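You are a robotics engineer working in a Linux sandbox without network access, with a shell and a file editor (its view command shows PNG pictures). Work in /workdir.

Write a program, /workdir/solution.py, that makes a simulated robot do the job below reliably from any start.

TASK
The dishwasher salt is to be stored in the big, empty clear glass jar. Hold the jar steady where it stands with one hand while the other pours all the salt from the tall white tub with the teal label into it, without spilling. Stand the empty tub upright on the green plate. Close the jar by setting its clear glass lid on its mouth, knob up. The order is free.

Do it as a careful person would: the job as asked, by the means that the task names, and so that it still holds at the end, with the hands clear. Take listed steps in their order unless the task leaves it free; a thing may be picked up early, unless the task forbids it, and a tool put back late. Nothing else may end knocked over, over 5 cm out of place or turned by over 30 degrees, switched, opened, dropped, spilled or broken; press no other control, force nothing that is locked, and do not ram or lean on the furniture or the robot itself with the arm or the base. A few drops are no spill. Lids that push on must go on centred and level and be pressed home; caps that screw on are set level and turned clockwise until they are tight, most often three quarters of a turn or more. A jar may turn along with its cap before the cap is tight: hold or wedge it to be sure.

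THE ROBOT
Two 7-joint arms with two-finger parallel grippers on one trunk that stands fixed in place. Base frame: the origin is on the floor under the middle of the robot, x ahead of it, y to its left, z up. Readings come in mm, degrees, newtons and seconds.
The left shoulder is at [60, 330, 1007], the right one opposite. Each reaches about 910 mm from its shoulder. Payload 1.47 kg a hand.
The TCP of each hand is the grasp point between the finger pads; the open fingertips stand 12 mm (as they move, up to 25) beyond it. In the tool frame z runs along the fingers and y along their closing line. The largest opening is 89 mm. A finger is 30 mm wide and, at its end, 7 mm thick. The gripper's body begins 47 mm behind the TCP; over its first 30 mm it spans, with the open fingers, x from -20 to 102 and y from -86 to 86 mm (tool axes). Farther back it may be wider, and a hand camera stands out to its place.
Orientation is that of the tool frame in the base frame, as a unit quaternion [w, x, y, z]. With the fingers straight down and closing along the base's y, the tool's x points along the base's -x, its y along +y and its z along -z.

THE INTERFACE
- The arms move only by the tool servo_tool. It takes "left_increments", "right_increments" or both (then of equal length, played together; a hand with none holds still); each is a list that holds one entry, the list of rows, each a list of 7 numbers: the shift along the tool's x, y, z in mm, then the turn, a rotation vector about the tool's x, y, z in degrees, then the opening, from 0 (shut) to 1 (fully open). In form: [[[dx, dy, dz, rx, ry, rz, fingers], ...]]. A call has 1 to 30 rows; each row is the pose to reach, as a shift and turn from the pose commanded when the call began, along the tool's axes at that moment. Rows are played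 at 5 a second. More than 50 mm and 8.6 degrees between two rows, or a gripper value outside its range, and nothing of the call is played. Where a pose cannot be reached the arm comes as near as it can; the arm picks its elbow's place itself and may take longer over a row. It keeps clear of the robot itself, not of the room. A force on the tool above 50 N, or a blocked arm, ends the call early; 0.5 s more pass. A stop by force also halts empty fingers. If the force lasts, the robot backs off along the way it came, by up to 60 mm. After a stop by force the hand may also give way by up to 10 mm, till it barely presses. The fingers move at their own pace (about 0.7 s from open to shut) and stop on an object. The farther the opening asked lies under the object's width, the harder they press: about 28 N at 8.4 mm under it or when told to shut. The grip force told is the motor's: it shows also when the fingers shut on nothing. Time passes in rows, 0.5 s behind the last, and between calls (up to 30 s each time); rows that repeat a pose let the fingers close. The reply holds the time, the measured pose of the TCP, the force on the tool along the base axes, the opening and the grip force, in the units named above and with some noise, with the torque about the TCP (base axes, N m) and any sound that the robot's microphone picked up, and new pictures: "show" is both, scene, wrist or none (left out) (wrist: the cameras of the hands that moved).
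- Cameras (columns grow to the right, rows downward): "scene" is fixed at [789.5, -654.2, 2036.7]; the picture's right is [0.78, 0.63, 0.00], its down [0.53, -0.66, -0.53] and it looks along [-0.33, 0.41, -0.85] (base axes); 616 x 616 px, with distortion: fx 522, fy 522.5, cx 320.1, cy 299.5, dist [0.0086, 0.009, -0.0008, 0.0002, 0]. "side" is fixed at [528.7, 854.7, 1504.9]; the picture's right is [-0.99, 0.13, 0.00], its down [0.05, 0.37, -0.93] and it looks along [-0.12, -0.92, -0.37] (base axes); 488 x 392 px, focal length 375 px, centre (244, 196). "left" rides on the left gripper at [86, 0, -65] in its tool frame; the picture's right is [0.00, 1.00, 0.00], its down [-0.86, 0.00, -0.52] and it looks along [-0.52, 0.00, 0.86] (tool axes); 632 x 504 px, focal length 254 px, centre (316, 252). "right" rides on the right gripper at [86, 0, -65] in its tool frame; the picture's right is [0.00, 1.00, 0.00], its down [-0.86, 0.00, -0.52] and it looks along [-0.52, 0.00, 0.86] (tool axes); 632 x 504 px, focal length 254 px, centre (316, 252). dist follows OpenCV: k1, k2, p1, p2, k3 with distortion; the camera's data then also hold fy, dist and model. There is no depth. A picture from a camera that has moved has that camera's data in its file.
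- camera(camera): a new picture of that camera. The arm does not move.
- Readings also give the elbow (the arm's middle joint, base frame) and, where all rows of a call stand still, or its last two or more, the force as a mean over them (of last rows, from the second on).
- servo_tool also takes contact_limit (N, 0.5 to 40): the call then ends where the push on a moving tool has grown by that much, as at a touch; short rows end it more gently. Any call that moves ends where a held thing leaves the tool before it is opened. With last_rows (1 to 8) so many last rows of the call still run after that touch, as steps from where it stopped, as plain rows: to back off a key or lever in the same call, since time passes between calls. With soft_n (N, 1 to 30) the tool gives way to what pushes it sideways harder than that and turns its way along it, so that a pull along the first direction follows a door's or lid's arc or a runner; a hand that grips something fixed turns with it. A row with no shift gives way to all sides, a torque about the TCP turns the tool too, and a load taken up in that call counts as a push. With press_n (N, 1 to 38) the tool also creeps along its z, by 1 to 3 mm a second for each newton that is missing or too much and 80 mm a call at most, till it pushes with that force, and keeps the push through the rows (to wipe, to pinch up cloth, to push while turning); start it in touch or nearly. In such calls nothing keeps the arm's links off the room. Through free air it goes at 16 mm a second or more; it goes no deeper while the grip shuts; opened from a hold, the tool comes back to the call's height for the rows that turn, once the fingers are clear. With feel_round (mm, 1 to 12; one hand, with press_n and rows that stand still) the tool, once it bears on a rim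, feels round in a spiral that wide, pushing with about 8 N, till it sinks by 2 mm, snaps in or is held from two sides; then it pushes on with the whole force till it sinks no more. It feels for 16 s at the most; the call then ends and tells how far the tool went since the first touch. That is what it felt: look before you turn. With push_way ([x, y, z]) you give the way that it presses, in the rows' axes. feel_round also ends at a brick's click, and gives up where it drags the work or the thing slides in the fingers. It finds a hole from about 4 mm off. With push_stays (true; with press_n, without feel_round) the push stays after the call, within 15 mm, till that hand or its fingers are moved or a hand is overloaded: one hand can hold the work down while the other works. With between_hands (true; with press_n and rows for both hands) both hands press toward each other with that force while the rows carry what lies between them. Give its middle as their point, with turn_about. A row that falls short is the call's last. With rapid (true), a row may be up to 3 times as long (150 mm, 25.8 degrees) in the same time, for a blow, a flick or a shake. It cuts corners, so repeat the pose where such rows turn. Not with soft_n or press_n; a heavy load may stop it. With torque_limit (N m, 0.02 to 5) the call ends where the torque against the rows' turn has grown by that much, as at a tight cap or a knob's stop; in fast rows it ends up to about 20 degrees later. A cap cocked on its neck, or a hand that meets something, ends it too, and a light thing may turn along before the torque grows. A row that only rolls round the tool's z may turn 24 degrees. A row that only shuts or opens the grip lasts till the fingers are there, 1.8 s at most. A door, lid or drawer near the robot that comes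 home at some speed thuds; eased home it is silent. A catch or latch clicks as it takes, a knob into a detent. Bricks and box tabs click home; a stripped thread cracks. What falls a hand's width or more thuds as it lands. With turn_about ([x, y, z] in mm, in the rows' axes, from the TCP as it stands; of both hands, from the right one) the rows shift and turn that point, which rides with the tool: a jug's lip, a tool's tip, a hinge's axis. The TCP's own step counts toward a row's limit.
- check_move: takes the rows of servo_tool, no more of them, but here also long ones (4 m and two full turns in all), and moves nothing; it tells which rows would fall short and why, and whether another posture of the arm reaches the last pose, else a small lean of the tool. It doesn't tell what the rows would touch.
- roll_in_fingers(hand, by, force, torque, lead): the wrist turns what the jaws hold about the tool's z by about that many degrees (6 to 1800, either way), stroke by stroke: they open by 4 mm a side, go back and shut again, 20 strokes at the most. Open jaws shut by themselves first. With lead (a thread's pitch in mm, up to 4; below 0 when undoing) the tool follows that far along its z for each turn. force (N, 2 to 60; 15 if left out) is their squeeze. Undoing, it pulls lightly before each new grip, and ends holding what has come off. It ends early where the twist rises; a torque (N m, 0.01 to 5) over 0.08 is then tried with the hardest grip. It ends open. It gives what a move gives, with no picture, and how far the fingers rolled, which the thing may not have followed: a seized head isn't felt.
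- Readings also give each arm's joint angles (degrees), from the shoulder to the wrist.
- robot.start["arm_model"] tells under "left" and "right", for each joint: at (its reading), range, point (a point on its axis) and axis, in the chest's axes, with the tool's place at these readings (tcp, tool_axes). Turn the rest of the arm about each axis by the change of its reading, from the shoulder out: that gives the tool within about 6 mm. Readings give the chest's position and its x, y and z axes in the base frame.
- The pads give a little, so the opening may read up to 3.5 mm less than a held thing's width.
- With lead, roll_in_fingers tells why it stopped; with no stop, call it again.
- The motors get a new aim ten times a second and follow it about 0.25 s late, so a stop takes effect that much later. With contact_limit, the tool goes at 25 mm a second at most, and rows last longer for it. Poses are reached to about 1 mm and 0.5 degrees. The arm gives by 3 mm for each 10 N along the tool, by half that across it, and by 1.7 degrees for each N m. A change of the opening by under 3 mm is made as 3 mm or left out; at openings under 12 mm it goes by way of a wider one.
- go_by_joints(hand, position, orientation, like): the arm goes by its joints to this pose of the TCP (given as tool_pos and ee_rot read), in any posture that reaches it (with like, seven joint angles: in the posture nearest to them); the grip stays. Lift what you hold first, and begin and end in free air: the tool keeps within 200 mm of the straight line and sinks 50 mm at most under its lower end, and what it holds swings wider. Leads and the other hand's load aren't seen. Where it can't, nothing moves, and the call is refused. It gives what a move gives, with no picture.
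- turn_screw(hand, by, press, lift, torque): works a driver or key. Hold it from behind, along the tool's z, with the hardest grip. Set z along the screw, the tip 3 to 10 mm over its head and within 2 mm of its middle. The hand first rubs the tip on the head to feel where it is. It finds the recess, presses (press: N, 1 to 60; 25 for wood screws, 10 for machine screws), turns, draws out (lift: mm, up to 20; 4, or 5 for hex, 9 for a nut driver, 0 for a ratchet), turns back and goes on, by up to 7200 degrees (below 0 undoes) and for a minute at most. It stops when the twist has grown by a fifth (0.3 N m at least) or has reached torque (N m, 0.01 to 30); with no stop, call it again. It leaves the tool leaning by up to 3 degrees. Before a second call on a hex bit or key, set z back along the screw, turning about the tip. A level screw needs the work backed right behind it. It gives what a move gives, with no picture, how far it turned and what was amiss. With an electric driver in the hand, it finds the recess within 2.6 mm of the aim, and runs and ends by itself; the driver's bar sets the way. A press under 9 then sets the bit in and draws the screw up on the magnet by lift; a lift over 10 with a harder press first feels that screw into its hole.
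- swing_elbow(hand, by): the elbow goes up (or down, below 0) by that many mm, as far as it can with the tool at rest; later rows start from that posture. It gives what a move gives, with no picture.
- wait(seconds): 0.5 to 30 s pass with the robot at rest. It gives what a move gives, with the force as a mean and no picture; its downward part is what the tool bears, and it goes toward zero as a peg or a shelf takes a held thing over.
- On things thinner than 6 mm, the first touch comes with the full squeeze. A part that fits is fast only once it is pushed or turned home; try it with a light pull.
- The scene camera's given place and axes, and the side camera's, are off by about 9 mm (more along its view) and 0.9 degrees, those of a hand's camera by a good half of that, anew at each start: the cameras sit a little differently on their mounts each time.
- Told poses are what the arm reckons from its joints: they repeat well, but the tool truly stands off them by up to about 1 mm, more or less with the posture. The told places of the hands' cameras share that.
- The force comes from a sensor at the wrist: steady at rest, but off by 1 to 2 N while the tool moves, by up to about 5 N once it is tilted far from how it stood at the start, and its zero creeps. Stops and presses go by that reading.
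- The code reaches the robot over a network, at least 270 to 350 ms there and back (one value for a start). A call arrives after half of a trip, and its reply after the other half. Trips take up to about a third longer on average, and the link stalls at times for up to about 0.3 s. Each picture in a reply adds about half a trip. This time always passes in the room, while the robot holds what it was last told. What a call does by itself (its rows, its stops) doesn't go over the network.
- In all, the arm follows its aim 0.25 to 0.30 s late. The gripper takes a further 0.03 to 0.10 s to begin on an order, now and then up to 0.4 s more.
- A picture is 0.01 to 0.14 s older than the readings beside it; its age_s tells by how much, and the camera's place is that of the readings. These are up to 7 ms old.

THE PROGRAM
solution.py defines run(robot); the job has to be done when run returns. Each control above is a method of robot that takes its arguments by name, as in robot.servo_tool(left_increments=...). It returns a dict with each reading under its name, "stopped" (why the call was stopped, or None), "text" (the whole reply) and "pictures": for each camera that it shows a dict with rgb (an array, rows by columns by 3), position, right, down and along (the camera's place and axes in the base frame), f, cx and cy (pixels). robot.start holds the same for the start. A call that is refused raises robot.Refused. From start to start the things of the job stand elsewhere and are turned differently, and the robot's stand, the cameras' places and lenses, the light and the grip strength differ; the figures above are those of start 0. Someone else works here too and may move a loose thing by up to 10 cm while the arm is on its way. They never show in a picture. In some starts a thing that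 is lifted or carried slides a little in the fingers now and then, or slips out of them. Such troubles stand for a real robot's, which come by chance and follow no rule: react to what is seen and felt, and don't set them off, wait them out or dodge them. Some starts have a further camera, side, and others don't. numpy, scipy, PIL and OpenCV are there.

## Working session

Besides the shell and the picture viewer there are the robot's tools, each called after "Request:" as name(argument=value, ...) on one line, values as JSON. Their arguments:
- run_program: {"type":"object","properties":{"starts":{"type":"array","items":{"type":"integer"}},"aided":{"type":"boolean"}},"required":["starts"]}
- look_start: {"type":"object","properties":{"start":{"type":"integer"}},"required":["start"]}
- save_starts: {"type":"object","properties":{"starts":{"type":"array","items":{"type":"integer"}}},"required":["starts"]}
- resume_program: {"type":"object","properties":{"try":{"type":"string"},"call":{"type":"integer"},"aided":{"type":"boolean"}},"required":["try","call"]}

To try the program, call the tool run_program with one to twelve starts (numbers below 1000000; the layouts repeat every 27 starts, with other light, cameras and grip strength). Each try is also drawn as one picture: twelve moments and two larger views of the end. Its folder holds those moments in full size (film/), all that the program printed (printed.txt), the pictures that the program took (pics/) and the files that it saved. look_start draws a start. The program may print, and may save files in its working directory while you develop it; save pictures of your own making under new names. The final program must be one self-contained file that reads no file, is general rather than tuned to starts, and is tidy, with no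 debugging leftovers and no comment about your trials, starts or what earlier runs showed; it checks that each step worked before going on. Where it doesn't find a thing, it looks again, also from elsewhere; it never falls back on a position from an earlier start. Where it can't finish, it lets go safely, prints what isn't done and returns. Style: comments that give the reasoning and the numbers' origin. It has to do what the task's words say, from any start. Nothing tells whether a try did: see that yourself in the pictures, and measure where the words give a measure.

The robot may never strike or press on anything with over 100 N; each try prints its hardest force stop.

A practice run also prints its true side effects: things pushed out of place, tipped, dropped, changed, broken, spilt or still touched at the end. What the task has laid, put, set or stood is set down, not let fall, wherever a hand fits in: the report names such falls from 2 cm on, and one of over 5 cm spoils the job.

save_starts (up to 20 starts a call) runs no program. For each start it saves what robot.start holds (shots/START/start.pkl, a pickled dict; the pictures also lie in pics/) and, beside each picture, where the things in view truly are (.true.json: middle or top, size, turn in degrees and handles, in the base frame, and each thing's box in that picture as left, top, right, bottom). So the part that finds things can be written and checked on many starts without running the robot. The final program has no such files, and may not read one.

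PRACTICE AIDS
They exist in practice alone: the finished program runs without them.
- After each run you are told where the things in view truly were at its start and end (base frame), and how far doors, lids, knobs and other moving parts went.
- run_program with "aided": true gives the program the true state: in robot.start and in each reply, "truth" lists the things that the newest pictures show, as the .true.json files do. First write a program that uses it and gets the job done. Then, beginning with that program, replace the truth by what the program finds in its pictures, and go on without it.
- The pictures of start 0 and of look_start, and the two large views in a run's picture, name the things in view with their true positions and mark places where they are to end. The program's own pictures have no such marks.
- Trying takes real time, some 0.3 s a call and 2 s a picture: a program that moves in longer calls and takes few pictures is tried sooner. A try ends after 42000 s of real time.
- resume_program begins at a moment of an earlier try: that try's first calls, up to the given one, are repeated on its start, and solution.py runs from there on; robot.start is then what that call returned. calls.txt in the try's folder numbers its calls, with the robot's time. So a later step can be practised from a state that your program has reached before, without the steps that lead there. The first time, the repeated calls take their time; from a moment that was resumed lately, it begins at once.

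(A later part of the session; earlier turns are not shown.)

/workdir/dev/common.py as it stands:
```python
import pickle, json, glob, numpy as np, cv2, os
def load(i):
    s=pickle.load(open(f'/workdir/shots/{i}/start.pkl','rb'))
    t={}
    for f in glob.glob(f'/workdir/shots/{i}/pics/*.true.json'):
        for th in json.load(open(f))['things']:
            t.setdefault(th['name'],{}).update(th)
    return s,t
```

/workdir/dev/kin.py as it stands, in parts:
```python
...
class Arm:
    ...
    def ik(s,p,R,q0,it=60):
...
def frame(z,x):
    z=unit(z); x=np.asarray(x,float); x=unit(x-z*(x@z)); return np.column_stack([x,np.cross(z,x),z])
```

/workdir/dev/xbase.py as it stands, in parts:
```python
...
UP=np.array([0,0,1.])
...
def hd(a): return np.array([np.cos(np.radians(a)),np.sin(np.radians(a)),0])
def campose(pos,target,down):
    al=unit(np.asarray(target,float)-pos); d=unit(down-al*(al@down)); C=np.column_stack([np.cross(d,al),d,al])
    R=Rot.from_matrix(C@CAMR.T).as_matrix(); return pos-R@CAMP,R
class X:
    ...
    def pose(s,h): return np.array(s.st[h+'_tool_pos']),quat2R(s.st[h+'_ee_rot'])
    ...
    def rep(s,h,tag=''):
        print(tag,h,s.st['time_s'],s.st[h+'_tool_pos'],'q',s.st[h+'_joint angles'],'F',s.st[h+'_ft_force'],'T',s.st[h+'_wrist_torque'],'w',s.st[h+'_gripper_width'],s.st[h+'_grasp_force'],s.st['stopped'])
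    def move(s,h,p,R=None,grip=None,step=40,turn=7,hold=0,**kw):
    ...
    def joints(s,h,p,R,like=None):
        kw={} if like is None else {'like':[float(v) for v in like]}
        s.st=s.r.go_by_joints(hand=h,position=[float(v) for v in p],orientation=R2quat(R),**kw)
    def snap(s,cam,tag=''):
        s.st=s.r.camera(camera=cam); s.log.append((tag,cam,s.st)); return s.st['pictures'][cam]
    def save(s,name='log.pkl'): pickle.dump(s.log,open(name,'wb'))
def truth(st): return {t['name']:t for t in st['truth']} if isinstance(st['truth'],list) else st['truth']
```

View /workdir/runs/003_start7/film.png

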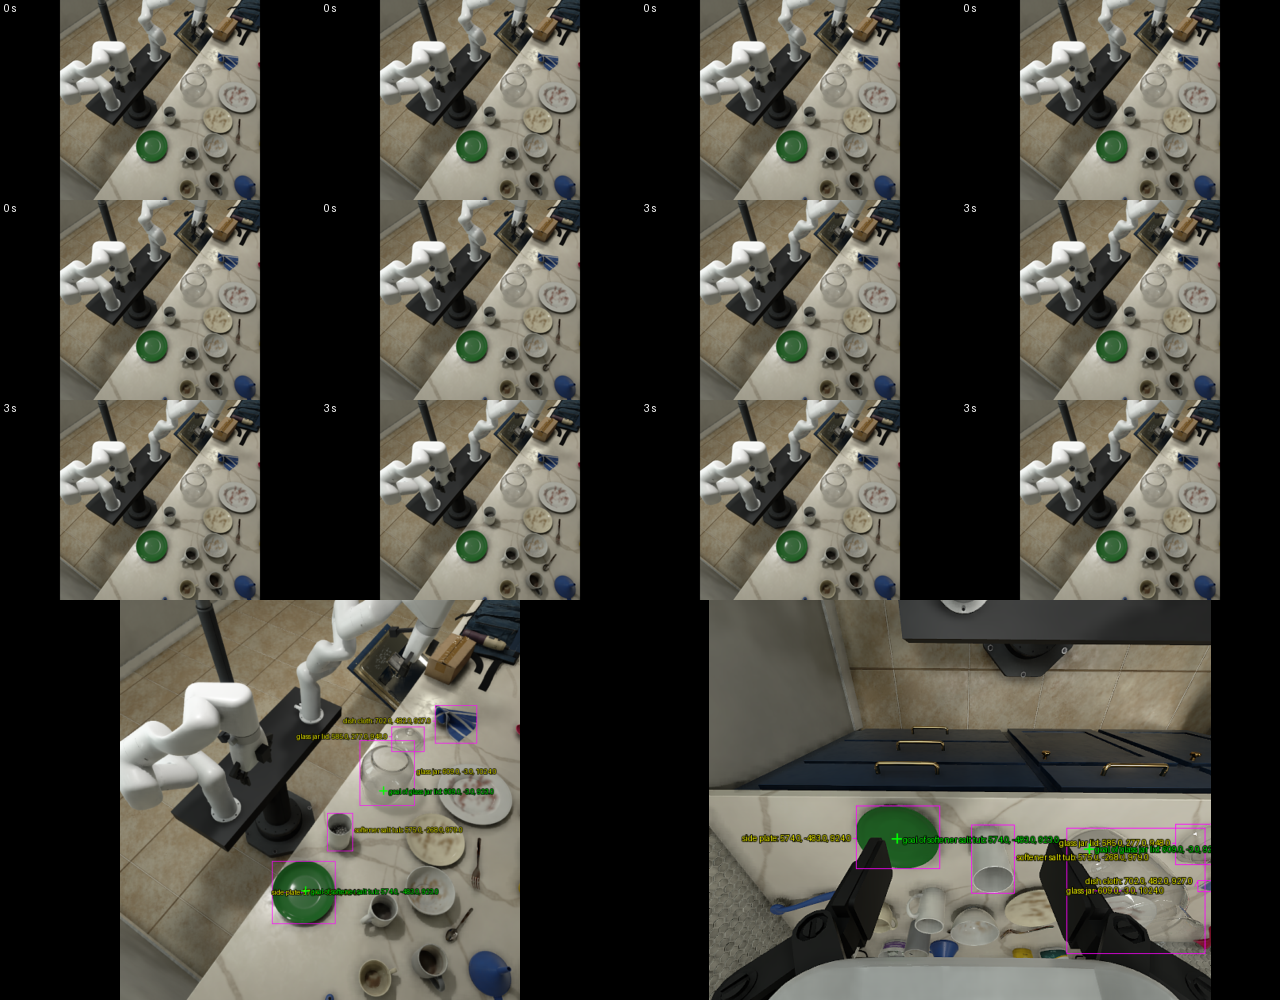

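```bash
cd /workdir; python3 - <<'E'
import re
s=open('dev/xbase.py').read()
s=s.replace("s.st=s.r.camera(camera=cam); s.log.append((tag,cam,s.st)); return s.st['pictures'][cam]","r=s.r.camera(camera=cam); s.log.append((tag,cam,{**s.st,**r})); return r['pictures'][cam]")
open('dev/xbase.py','w').write(s)
E
cat > dev/x1.py <<'E'
def run(robot):
    x=X(robot); T=truth(robot.start)
    jar=np.array(T['glass jar']['centre']); lid=np.array(T['glass jar lid']['centre']); tub=np.array(T['softener salt tub']['centre'])
    def view(h,pos,tg,down,tag,like=None,j=False):
        p,R=campose(np.array(pos,float),tg,np.array(down,float))
        try:
            if j:
                q,ok=x.arm[h].ik(p,R,like); print('plan',q.round(),ok); x.joints(h,p,R,q)
            else: x.move(h,p,R)
        except robot.Refused as e: print('refused',tag,e); return
        x.rep(h,tag); print('   err',np.round(x.pose(h)[0]-p,1)); x.snap(h,tag)
    F=[-1,0,0]
    view('left',lid+[-60,0,400],lid,F,'lid_high',[0,0,0,90,0,60,0],True); print(x.st['text'])
    view('left',lid+[0,0,230],lid,F,'lid_top')
    view('left',lid+[-80,0,170],lid,F,'lid_pre')
    view('left',lid+[-60,0,450],lid,F,'lid_high2')
    view('left',jar+[-60,0,400],jar,-hd(-30),'jar_high')
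    view('left',jar+[0,0,290],jar,-hd(-30),'jar_top')
    view('left',jar+[-120,60,290],jar+[0,0,60],-hd(-30),'jar_obl')
    x.move('left',[450,380,1300],frame([.7,0,-.7],[1,0,0]))
    view('right',tub+[-60,0,380],tub,F,'tub_high',[0,0,0,90,0,60,0],True)
    view('right',tub+[0,0,240],tub,F,'tub_top')
    az=20; al=np.radians(20)
    z=hd(az)*np.cos(al)-UP*np.sin(al); R=frame(z,UP)
    x.move('right',tub-z*130+[0,0,150],R); x.rep('right','side'); x.snap('right','side_high');
    x.move('right',tub-z*130+[0,0,25]); x.rep('right','side'); x.snap('right','side_low'); x.snap('scene','side_low'); x.snap('side','side_low')
    x.move('right',tub-z*75+[0,0,25]); x.rep('right','side'); x.snap('right','side_near')
    x.move('right',tub-z*130+[0,0,25]); x.move('right',tub-z*130+[0,0,220])
    view('right',jar-hd(50)*260+[0,0,190],jar+[0,0,30],[0,0,-1],'jar_side_rim')
    view('right',jar-hd(50)*260+[0,0,160],jar+[0,0,30],[0,0,-1],'jar_side_rim2')
    x.save()
E
cat dev/kin.py dev/xbase.py dev/x1.py > solution.py
```

```text
(no output)
```

Request:
run_program(starts=[7], aided=true)

```text
start 7: the program ran to its end; ended at 44 s after 33 calls; force stops 0; side effects: none; picture: runs/004_start7/film.png
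truly, at the start (base frame, mm): glass jar middle [609.0, -3.0, 1024.0], turned 86.0 degrees; softener salt tub middle [575.0, -268.0, 979.0], turned 160.0 degrees; side plate middle [574.0, -483.0, 924.0], turned 43.0 degrees; glass jar lid middle [585.0, 277.0, 948.0], turned -66.0 degrees; dish cloth middle [702.0, 482.0, 927.0], its own corners [[622.0, 519.0, 915.0], [635.0, 460.0, 916.0], [769.0, 380.0, 915.0], [778.0, 589.0, 915.0]], 53% lying open
truly, at the end (base frame, mm): glass jar middle [609.0, -3.0, 1024.0], turned 86.0 degrees; softener salt tub middle [575.0, -268.0, 979.0], turned 160.0 degrees; side plate middle [574.0, -483.0, 924.0], turned 43.0 degrees; glass jar lid middle [585.0, 277.0, 948.0], turned -66.0 degrees; side plate middle [860.0, -90.0, 924.0], turned -90.0 degrees; mug middle [805.0, -430.0, 961.0], turned -120.0 degrees
truly, parts that move: utensil drawer slides from 0 (shut) to 420 (open) mm: 0 at the start, 0 to 0 on the way, 0 at the end; towel drawer slides from 0 (shut) to 420 (open) mm: 0 at the start, 0 to 0 on the way, 0 at the end
0.002]
right_ft_force: [-0.1, 0.2, 0.0]
right_wrist_torque: [-0.04, -0.01, 0.0]
right_gripper_width: 88.8
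right_grasp_force: 0.0
right_joint angles: [80.2, -48.2, -32.4, 97.7, -28.0, 122.1, -138.6]
right_elbow: [56.0, -520.9, 1234.9]
chest position: [-0.0, 0.0, 1007.2]
chest axes: [[1.0, 0.0, 0.0], [0.0, 1.0, 0.0], [0.0, 0.0, 1.0]]
lid_top left 6.2 [545.1, 277.7, 1078.4] q [1.1, -20.1, 5.7, 130.8, -2.9, 38.6, 8.7] F [0.1, -0.1, 0.3] T [0.04, 0.03, 0.01] w 88.8 0.0 None
   err [0.2 0.7 0.5]
lid_pre left 8.6 [511.1, 276.4, 1010.2] q [-17.1, -27.2, 23.1, 163.7, -10.2, -14.8, 20.4] F [0.3, -0.8, 1.1] T [0.09, 0.14, 0.09] w 88.8 0.0 None
   err [-0.2 -0.6 -0.2]
lid_high2 left 11.6 [497.9, 278.1, 1293.6] q [5.5, -27.5, 2.6, 105.1, -4.3, 64.4, 8.7] F [0.7, -0.3, 0.3] T [0.06, 0.1, 0.03] w 88.8 0.0 None
   err [-0.6  1.1  0.1]
jar_high left 14.3 [530.0, 16.9, 1320.8] q [16.8, -2.2, 18.9, 76.9, -6.9, 66.9, 5.1] F [0.5, -0.7, 0.9] T [0.12, 0.12, 0.03] w 88.8 0.1 None
   err [ 0.4 -0.3  0.9]
jar_top left 16.4 [574.9, 18.2, 1212.5] q [15.1, 3.5, 17.2, 84.9, -2.4, 60.7, 2.9] F [0.6, 0.0, 0.2] T [0.04, 0.08, 0.0] w 88.8 0.0 None
   err [ 0.6  1.2 -1.4]
jar_obl left 18.8 [504.2, 52.5, 1208.8] q [18.4, -26.1, 13.2, 133.6, 9.0, 10.7, -5.6] F [0.6, 0.2, 0.9] T [0.08, 0.14, -0.05] w 88.8 0.1 None
   err [-0.2  0.1  1.4]
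plan [  3. -33.   6. 117.  -3.  56.  10.] True
tub_high right 26.2 [490.8, -268.0, 1253.3] q [3.4, -32.6, 5.3, 116.5, -3.4, 56.5, 9.6] F [0.3, 0.8, 0.2] T [-0.1, 0.04, -0.08] w 88.8 0.1 None
   err [-0.2  0.  -0.6]
tub_top right 28.4 [535.5, -268.6, 1120.1] q [3.0, -22.7, 5.2, 126.3, -3.4, 45.2, 9.9] F [-0.2, 0.4, 0.4] T [-0.06, -0.01, -0.03] w 88.8 0.0 None
   err [ 0.6 -0.6  1.2]
side right 31.1 [460.2, -309.0, 1172.9] q [24.2, -57.7, -22.5, 160.1, 5.1, 7.4, -25.4] F [0.0, 0.3, 0.4] T [-0.04, 0.05, -0.04] w 88.8 0.1 None
side right 33.3 [460.0, -309.5, 1048.4] q [36.1, -52.5, -41.8, 175.2, 2.2, -17.6, -35.8] F [0.2, 0.6, 0.3] T [-0.03, 0.04, -0.06] w 88.8 0.0 None
side right 36.1 [510.1, -292.1, 1030.1] q [57.4, -39.3, -57.4, 167.6, 0.7, -30.0, -34.7] F [0.3, 0.9, 0.8] T [-0.1, 0.1, -0.1] w 88.8 0.0 None
jar_side_rim right 41.9 [482.6, -152.9, 1127.5] q [86.2, -68.3, -68.0, 162.0, -7.1, -23.0, -53.4] F [0.3, 0.2, 0.4] T [-0.04, 0.01, 0.02] w 88.8 0.1 None
   err [-0.6  0.1  0.1]
jar_side_rim2 right 43.4 [488.2, -147.9, 1103.4] q [94.4, -76.4, -78.5, 162.9, -11.5, -30.8, -62.2] F [0.1, -0.3, 0.2] T [-0.02, 0.03, 0.04] w 88.8 0.1 None
   err [ 0.3 -0.6  0. ]
```

```bash
cd /workdir; cat >> dev/common.py <<'E'
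def sheet(ims,cols,name,sc=1,tags=None):
    H=max(i.shape[0] for i in ims); W=max(i.shape[1] for i in ims); out=[]
    for k,im in enumerate(ims):
        c=np.zeros((H,W,3),np.uint8); c[:im.shape[0],:im.shape[1]]=im[...,::-1] if im.ndim==3 else im[...,None]
        c=cv2.resize(c,None,fx=sc,fy=sc,interpolation=cv2.INTER_AREA if sc<1 else cv2.INTER_CUBIC)
        if tags: cv2.putText(c,str(tags[k]),(5,20),0,0.6,(0,255,255),2)
        out.append(c)
    while len(out)%cols: out.append(np.zeros_like(out[0]))
    cv2.imwrite(name,np.vstack([np.hstack(out[k:k+cols]) for k in range(0,len(out),cols)]))
E
ls runs/004_start7; python3 -c "
import sys; sys.path.insert(0,'dev')
from common import *
L=pickle.load(open('runs/004_start7/log.pkl','rb'))
L=[l for l in L if l[0] not in ('lid_high2',) and l[1]!='side']
sheet([l[2]['pictures'][l[1]]['rgb'][:504] for l in L[:6]],3,'v/a.png',1,[l[0] for l in L[:6]])
sheet([l[2]['pictures'][l[1]]['rgb'][:504] for l in L[6:] if l[1]!='scene'][1:],3,'v/b.png',1,[l[0] for l in L[6:] if l[1]!='scene'][1:])
"
```

```text
calls.txt
film
film.png
log.pkl
pics
printed.txt
solution.py
```

View /workdir/v/a.png

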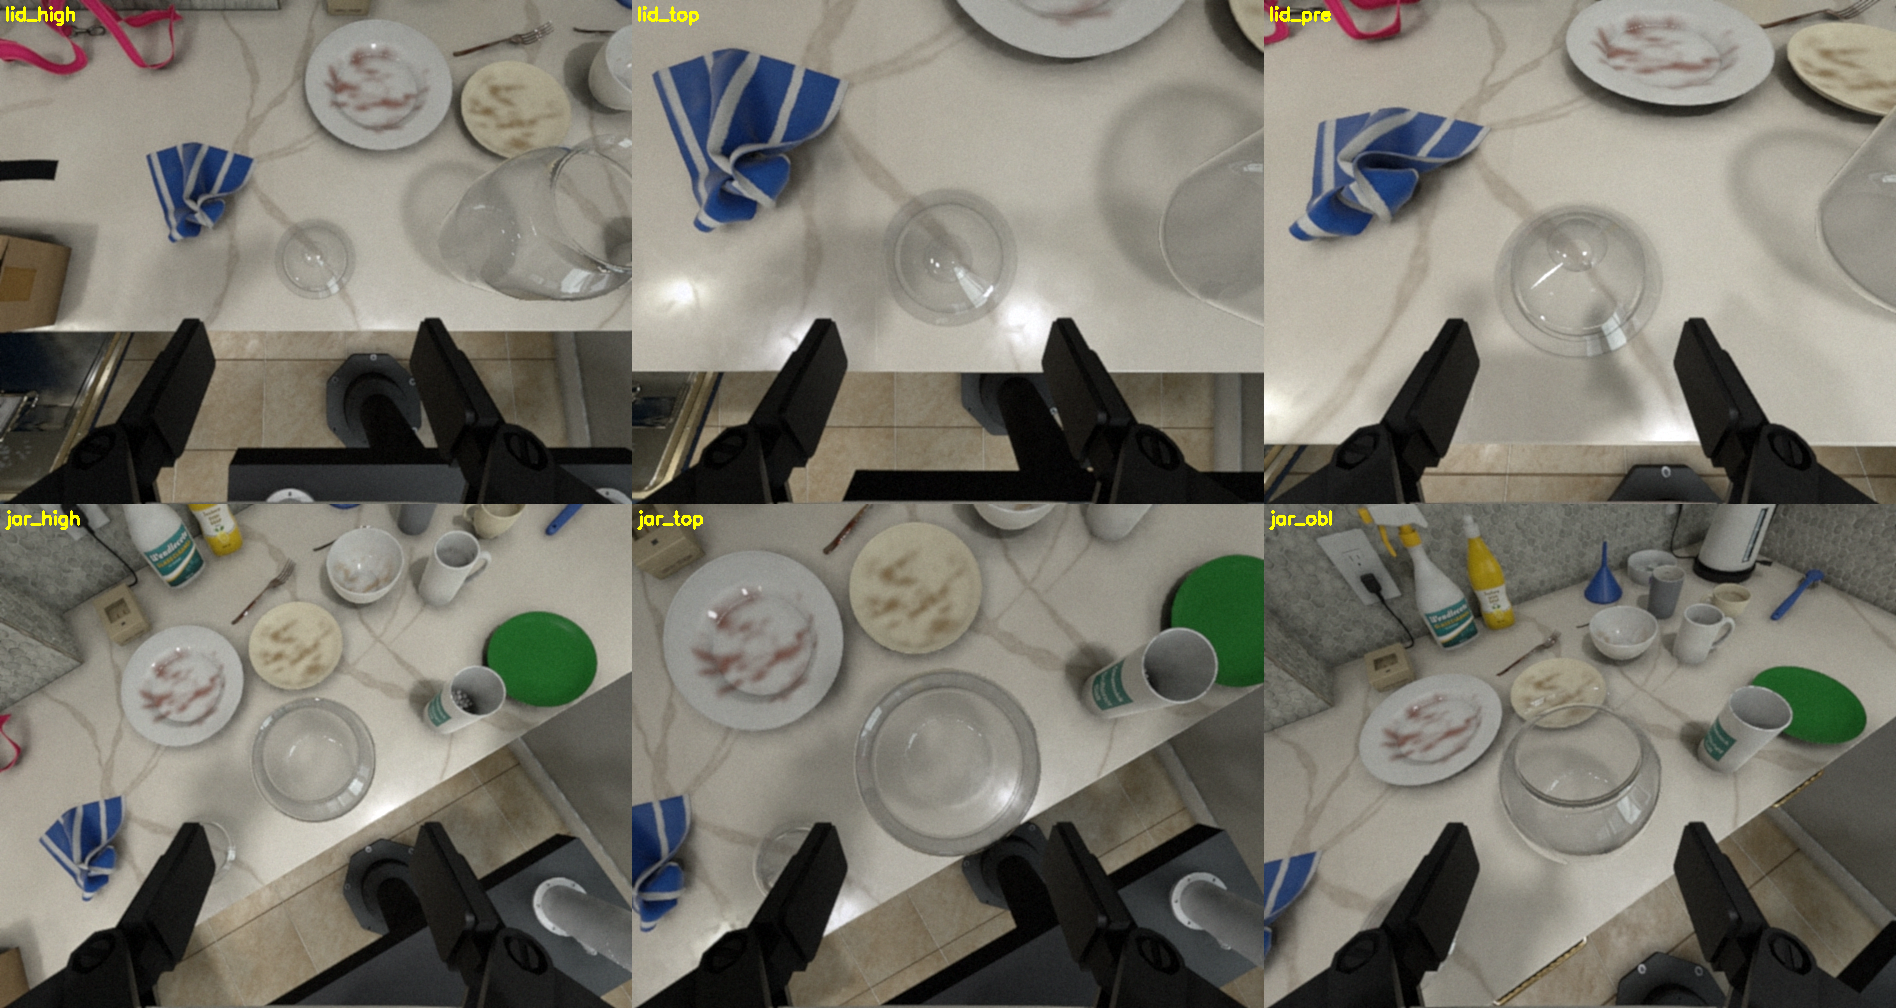

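View /workdir/v/b.png

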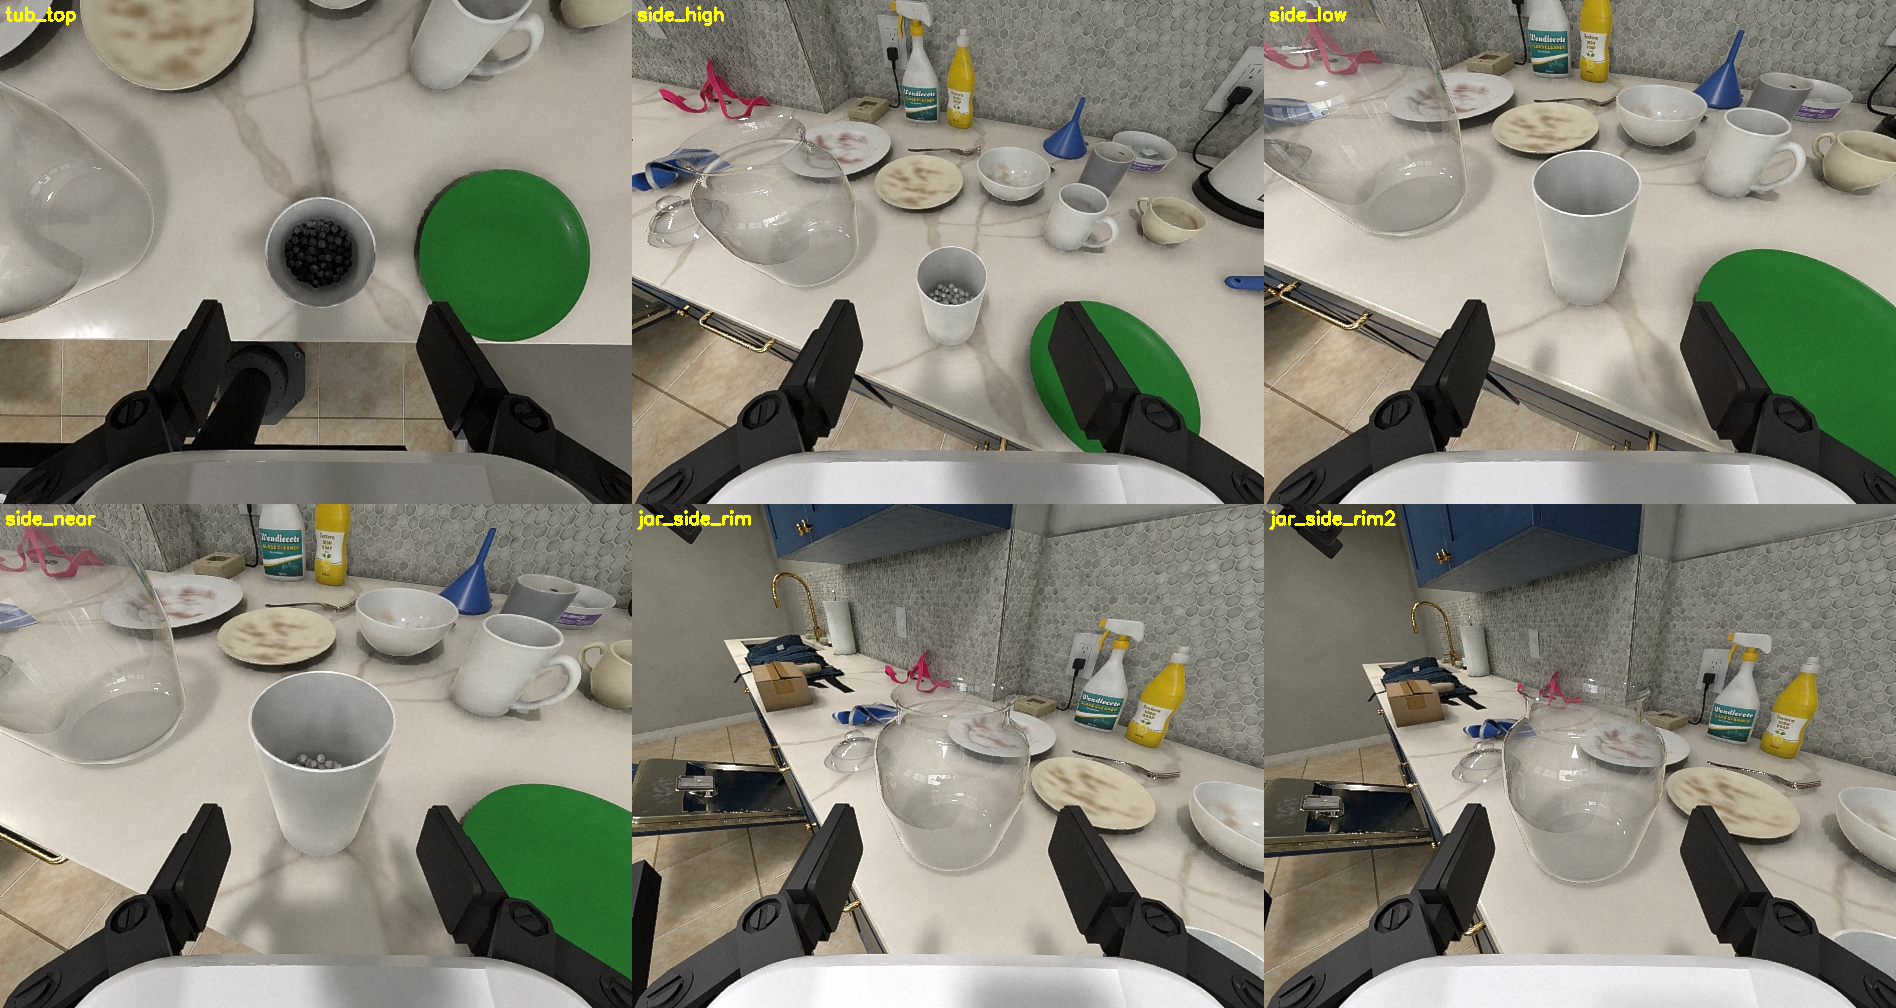

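```bash
cd /workdir; python3 -c "
import sys; sys.path.insert(0,'dev')
from common import *
L=pickle.load(open('runs/004_start7/log.pkl','rb'))
d={(l[0],l[1]):l[2]['pictures'][l[1]] for l in L}
a=d[('side_near','right')]['rgb'][280:504,380:632]
a=(255*(a/255.)**0.55).astype(np.uint8)
b=d[('jar_side_rim2','right')]['rgb'][160:384,200:452]
c=d[('lid_pre','left')]['rgb'][170:394,190:442]
e=d[('jar_side_rim','right')]['rgb'][160:384,200:452]
sheet([a,b,c,e],2,'v/a.png',3)
"
```

```text
(no output)
```

View /workdir/v/a.png

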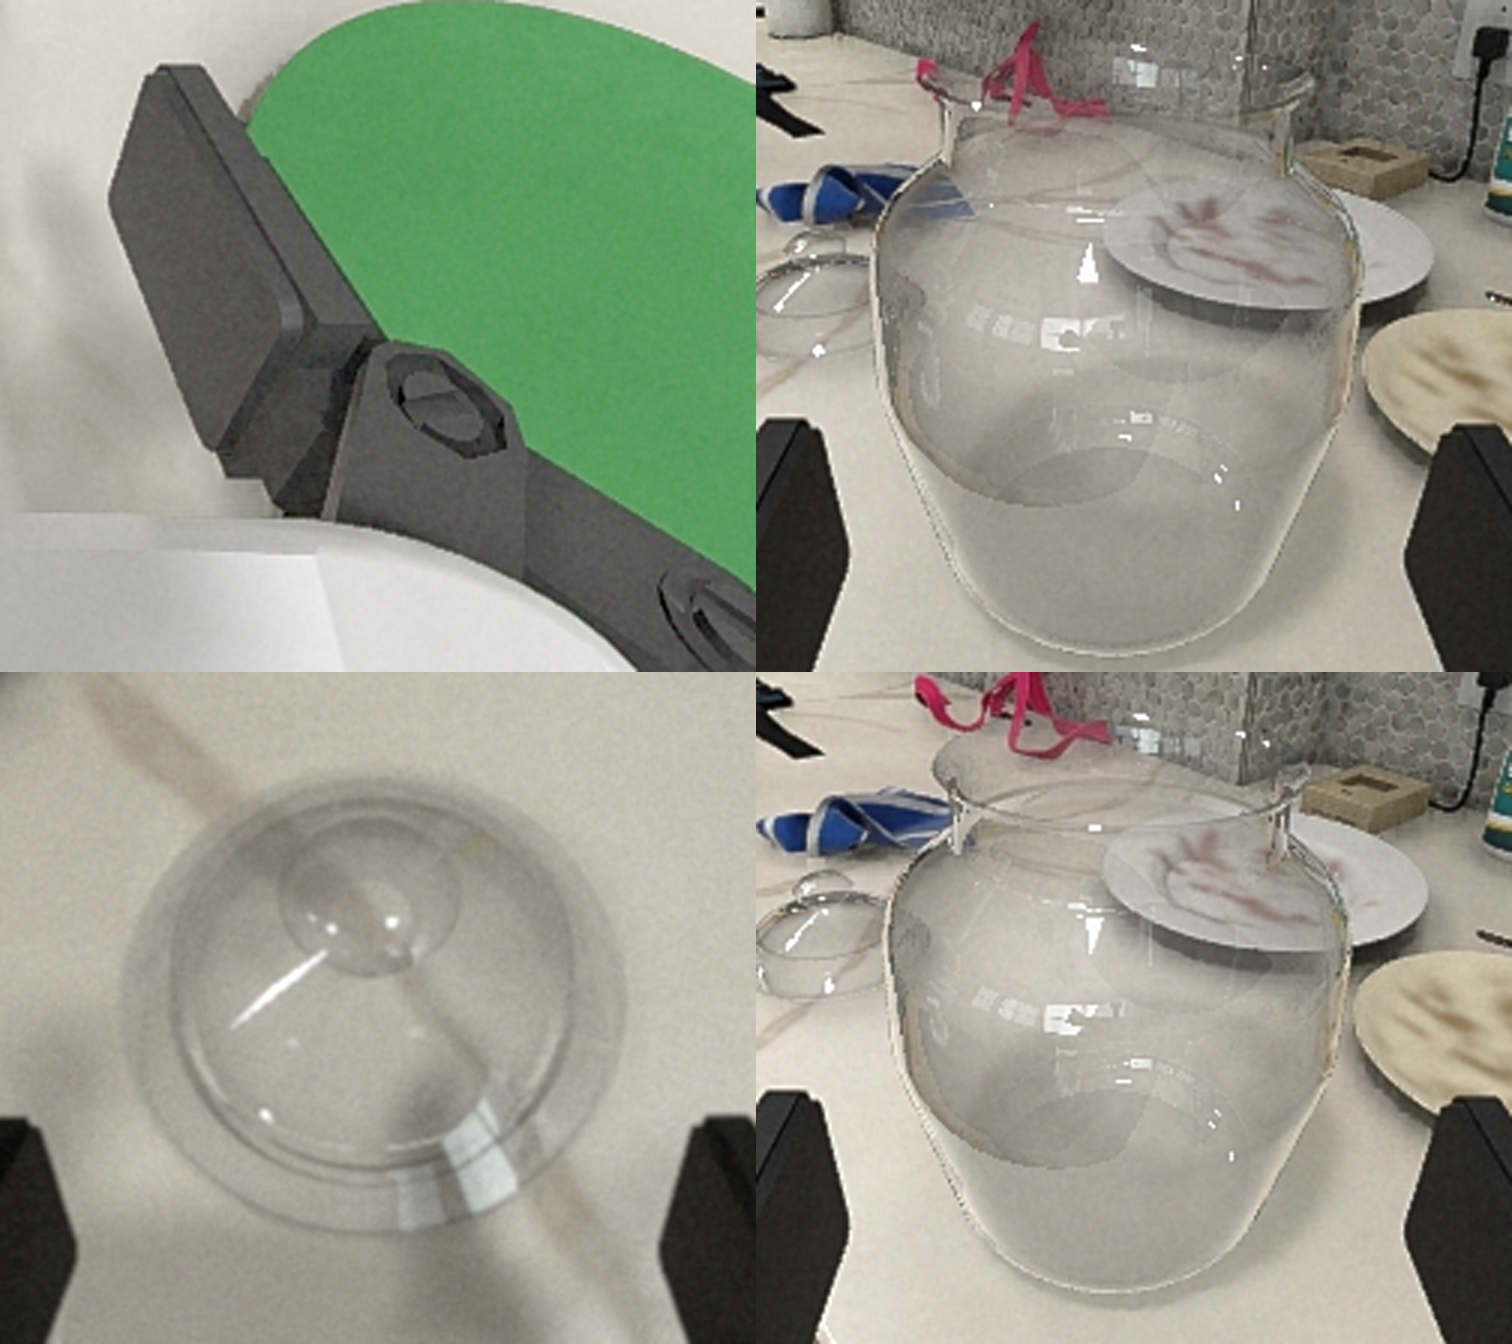

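```bash
cd /workdir; cat > dev/view0.py <<'E'
import numpy as np, cv2
from scipy.spatial.transform import Rotation as Rot
from scipy.optimize import least_squares
from scipy import ndimage as ndi
CAMP=np.array([86,0,-65.]); CAMR=np.array([[0,1,0],[-0.8564,0,-0.5164],[-0.5164,0,0.8564]]).T
def quat2R(q): return Rot.from_quat([q[1],q[2],q[3],q[0]]).as_matrix()
class View:
    def __init__(s,pic,mount=np.zeros(6)):
        s.rgb=pic['rgb']; s.f=np.array([pic['f'],pic.get('fy',pic['f'])]); s.c=np.array([pic['cx'],pic['cy']])-0.5
        s.dist=pic.get('dist'); R=Rot.from_matrix(np.column_stack([pic['right'],pic['down'],pic['along']])).as_matrix()
        s.pos=np.array(pic['position'])+R@mount[:3]; s.R=R@Rot.from_rotvec(mount[3:],degrees=True).as_matrix()
    def project(s,P):
        q=(P-s.pos)@s.R; m=q[...,:2]/np.maximum(q[...,2:],1e-3)
        return m*s.f+s.c
    def ray(s,uv):
        m=(np.asarray(uv,float)-s.c)/s.f; d=np.concatenate([m,np.ones(m.shape[:-1]+(1,))],-1)@s.R.T
        return d/np.linalg.norm(d,axis=-1,keepdims=True)
def sample(img,uv): return ndi.map_coordinates(img,[uv[...,1],uv[...,0]],order=1,mode='nearest')
E
cat > dev/fcal.py <<'E'
import sys; sys.path.insert(0,'/workdir/dev')
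from common import *; from view0 import *
np.set_printoptions(precision=2,suppress=True,linewidth=200)
pics=[]
for i in range(40):
    s,t=load(i)
    for h in ('left','right'): pics.append((i,h,s['pictures'][h],np.array(s[h+'_tool_pos']),quat2R(s[h+'_ee_rot']),s[h+'_gripper_width']))
print(np.mean([R.T@(p['position']-tp) for _,_,p,tp,R,_ in pics],0))
def model(m):
    # segments for the +y finger; dark side given by an inside point
    seg=[((-11,44.45,m[0]),(11,44.45,m[0])),((-15+m[1],44.45,8),(-15+m[1],44.45,-20)),((15,47,12+m[2]),(15,50.5,12+m[2])),((15,51.5+m[3],10),(15,51.5+m[3],-2)),((15,52.5+m[4],-9),(15,52.5+m[4],-23))]
    P=[];T=[]
    for a,b in seg:
        a=np.array(a,float);b=np.array(b,float);n=max(5,int(np.linalg.norm(b-a)/1.5))
        for sy in (1,-1):
            for u in np.linspace(0,1,n): P.append((a+u*(b-a))*[1,sy,1]); T.append((b-a)*[1,sy,1]/np.linalg.norm(b-a))
    return np.array(P),np.array(T)
def proj(pic,tp,R,mt,P): return View(pic,mt).project(P@R.T+tp)
def measure(pic,tp,R,mt,m,reach):
    P,T=model(m); uv=proj(pic,tp,R,mt,P); t=proj(pic,tp,R,mt,P+T*0.1)-uv; t/=np.linalg.norm(t,axis=1,keepdims=True); n=t[:,::-1]*[1,-1]
    ins=proj(pic,tp,R,mt,np.column_stack([np.zeros(len(P)),np.sign(P[:,1])*47,np.full(len(P),-5)]))
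    n*=np.sign(((uv-ins)*n).sum(1))[:,None]
    g=cv2.GaussianBlur(pic['rgb'].astype(np.float32).mean(2),(0,0),0.7)
    o=np.arange(-reach,reach+.01,.25); S=uv[:,None]+n[:,None]*o[None,:,None]
    d=sample(g,S+n[:,None]*.75)-sample(g,S-n[:,None]*.75); k=d.argmax(1)
    return uv+n*o[k][:,None],n,d.max(1)>15,uv,g
def coarse(pic,tp,R,m):
    _,n,_,uv,g=measure(pic,tp,R,np.zeros(6),m,1); P,_=model(m); v=View(pic); q=(P@R.T+tp-v.pos)@v.R
    G=np.stack(np.meshgrid(*[np.arange(-14,14.1,1)]*3),-1).reshape(-1,1,3); qq=q[None,::3]-G; u=qq[...,:2]/qq[...,2:]*v.f+v.c
    g=np.minimum(g,120); sc=(sample(g,u+n[::3]*2.5)-sample(g,u-n[::3]*2.5)).mean(1); return np.r_[G[sc.argmax(),0],0,0,0]
if __name__=='__main__':
    m=np.array([12,0,0,0,0.]); M=[coarse(p,tp,R,m) for _,_,p,tp,R,_ in pics]
    for it in range(6):
        obs=[];rs=[]
        for k,(i,h,p,tp,R,w) in enumerate(pics):
            e,n,ok,_,_=measure(p,tp,R,M[k],m,4 if it<2 else 2); P,_=model(m)
            f=lambda x: np.r_[(((proj(p,tp,R,x,P)-e)*n).sum(1)/0.5)[ok],x[:3]/4,x[3:]/0.1]
            r=least_squares(f,M[k],loss='soft_l1'); M[k]=r.x; obs.append((e,n,ok)); rs.append(np.median(np.abs(r.fun[:-6]))*.5)
        def f(mm):
            P,_=model(mm); return np.concatenate([(((proj(p,tp,R,M[k],P)-obs[k][0])*obs[k][1]).sum(1))[obs[k][2]] for k,(i,h,p,tp,R,w) in enumerate(pics)])
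        m=least_squares(f,m,loss='soft_l1',f_scale=.3).x
        print(it,m,np.mean(M,0),np.std(M,0),np.mean(rs),np.max(rs))
    for k in range(0,20): print(pics[k][:2],M[k],rs[k])
    pickle.dump((m,M),open('/workdir/dev/fcal.pkl','wb'))
E
python3 dev/fcal.py
```

```text
[ 86.31   0.01 -64.89]
0 [12.17  0.09 -0.45  0.07  0.04] [ 0.03  0.04  1.83  0.05  0.02 -0.03] [2.55 2.58 5.54 0.23 0.46 0.27] 0.2871941671625396 0.7941887074640631
1 [12.18  0.1  -0.46  0.07  0.05] [ 0.03  0.01  1.83  0.03  0.02 -0.04] [2.55 2.56 5.54 0.24 0.44 0.28] 0.2096879703670019 1.0156567774293297
2 [12.17  0.11 -0.46  0.07  0.06] [ 0.03 -0.01  1.83  0.01  0.02 -0.04] [2.55 2.56 5.53 0.25 0.44 0.28] 0.2253727803134069 1.0352628370739374
3 [12.17  0.11 -0.46  0.07  0.06] [ 0.03 -0.02  1.83  0.01  0.02 -0.04] [2.55 2.56 5.53 0.24 0.44 0.28] 0.21739960556882892 0.8853077320686389
4 [12.17  0.12 -0.46  0.08  0.06] [ 0.03 -0.03  1.83  0.01  0.02 -0.04] [2.55 2.56 5.54 0.25 0.44 0.28] 0.21923100136318846 0.9378695572410343
5 [12.16  0.12 -0.46  0.08  0.07] [ 0.03 -0.02  1.82  0.01  0.02 -0.04] [2.55 2.56 5.53 0.24 0.44 0.28] 0.2236624766226803 1.0137197397121875
(0, 'left') [-0.37 -0.69  4.13 -0.23 -0.17  0.07] 0.02062185728551169
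(0, 'right') [-0.99  3.56 -6.46  0.03 -0.2   0.13] 0.18809907301338635
(1, 'left') [ 3.18 -0.97 -6.38  0.06  0.39 -0.59] 0.07614202956478999
(1, 'right') [-3.31  3.36  2.55 -0.05 -0.84 -0.45] 0.24685099266784402
(2, 'left') [-2.8   1.76 -1.54 -0.03 -0.34  0.07] 0.2432985068809173
(2, 'right') [ 0.77 -4.05  7.46  0.24 -0.18 -0.33] 0.22973415467856728
(3, 'left') [-2.14 -3.    1.02  0.48 -0.69 -0.15] 0.24477389457293092
(3, 'right') [-4.95  2.27 12.2  -0.12 -0.13  0.49] 0.22247707544798814
(4, 'left') [ 0.4   0.06  8.62 -0.1   0.2   0.11] 0.24508299837402425
(4, 'right') [-0.08  2.39 -8.71  0.17 -0.03  0.01] 0.22382833748062897
(5, 'left') [-1.4   2.45 -5.54  0.21 -0.02 -0.04] 0.01551975095294284
(5, 'right') [-3.44  2.51 -3.68  0.05 -0.29  0.22] 0.23788205052826358
(6, 'left') [-1.74 -3.01  2.82  0.25 -0.04  0.2 ] 0.23554146101946272
(6, 'right') [1.05 3.   2.45 0.02 0.03 0.15] 0.24369170810593618
(7, 'left') [ 1.76 -4.16 -0.19  0.8   0.11  0.13] 0.24992703801261337
(7, 'right') [-2.91  1.69 -4.55  0.07 -0.48 -0.27] 0.22133489939114148
(8, 'left') [ 4.28 -0.62 -0.06 -0.01  0.16 -0.17] 0.2526011097663337
(8, 'right') [ 1.68 -1.34  3.03  0.03  0.22 -0.03] 0.2422486559288185
(9, 'left') [ 1.16 -1.14  2.73  0.03  0.62  0.26] 0.04464699313555691
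(9, 'right') [ 1.78  1.03  6.08 -0.07  0.43  0.09] 0.24906851646092817
```

```bash
cd /workdir; cat > dev/prof.py <<'E'
import sys; sys.path.insert(0,'/workdir/dev')
from common import *; from view0 import *
m,M=pickle.load(open('/workdir/dev/fcal.pkl','rb'))
L=pickle.load(open('/workdir/runs/004_start7/log.pkl','rb'))
mt={'left':M[14],'right':M[15]}
V={l[0]:View(l[2]['pictures'][l[1]],mt[l[1]]) for l in L if l[1] in mt}
jar=np.array([609,-3,914.]); lid=np.array([585,277,914.]); tub=np.array([575,-268,914.])
def meridian(v,c,R,Z0,Z1,S=5):
    """picture resampled on the vertical plane through the axis"""
    d=c-v.pos; d[2]=0; d/=np.linalg.norm(d); e=np.array([d[1],-d[0],0])
    r,z=np.meshgrid(np.arange(-R,R,1/S),np.arange(Z1,Z0,-1/S)); P=c+r[...,None]*e+z[...,None]*[0,0,1]
    uv=v.project(P).astype(np.float32); im=cv2.remap(v.rgb,uv[...,0],uv[...,1],cv2.INTER_CUBIC).copy()
    for k in range(-R//10*10+10,R,10):
        for zz in range(Z0//10*10+10,Z1,10): cv2.circle(im,(int((k+R)*S),int((Z1-zz)*S)),2 if (k%50 or zz%50) else 4,(255,0,0),-1)
    return im
def ortho(v,c,z,R,S=4):
    y,x=np.meshgrid(np.arange(R,-R,-1/S),np.arange(R,-R,-1/S)); P=c+np.stack([x,y,x*0+z],-1)
    uv=v.project(P).astype(np.float32); return cv2.remap(v.rgb,uv[...,0],uv[...,1],cv2.INTER_CUBIC).copy()
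def radial(v,c,z,R):
    a=np.linspace(0,2*np.pi,180,endpoint=False); r=np.arange(0,R,.25)
    P=c+np.stack([r[:,None]*np.cos(a),r[:,None]*np.sin(a),z+0*r[:,None]*a],-1)
    return r,sample(v.rgb.astype(np.float32).mean(2),v.project(P))
if __name__=='__main__':
    # ring strength as a function of (r,z), combined over several views
    ims=[]
    for c,names,R,Z in ((lid,['lid_top','lid_pre','lid_high','lid_high2'],75,(-10,80)),(jar,['jar_top','jar_high','jar_obl','jar_side_rim'],100,(140,235)),(tub,['tub_top','tub_high','side_high','side_low','side_near'],50,(100,150))):
        for n in names:
            rows=[]
            for z in np.arange(Z[1],Z[0],-.5):
                r,S=radial(V[n],c,z,R); g=S[4:]-S[:-4]; rows.append(np.clip(g,-6,6).mean(1))
            im=np.clip(128+np.array(rows)*35,0,255).astype(np.uint8); im=cv2.resize(im,None,fx=1,fy=2); im=np.dstack([im]*3)
            for k in range(0,R,10):
                for zz in range(Z[0]+10,Z[1],10): cv2.circle(im,(int(k*4-2),int((Z[1]-zz)*4)),1 if (k%50 or zz%50) else 3,(255,0,0),-1)
            ims.append(im)
    sheet(ims[:12],4,'/workdir/v/a.png')
    sheet([meridian(V['jar_side_rim2'],jar,110,-20,240,3),meridian(V['jar_side_rim2'],lid,80,-20,90,4),meridian(V['side_low'],tub,60,-20,160,4)],3,'/workdir/v/b.png')
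E
python3 dev/prof.py
```

```text
(no output)
```

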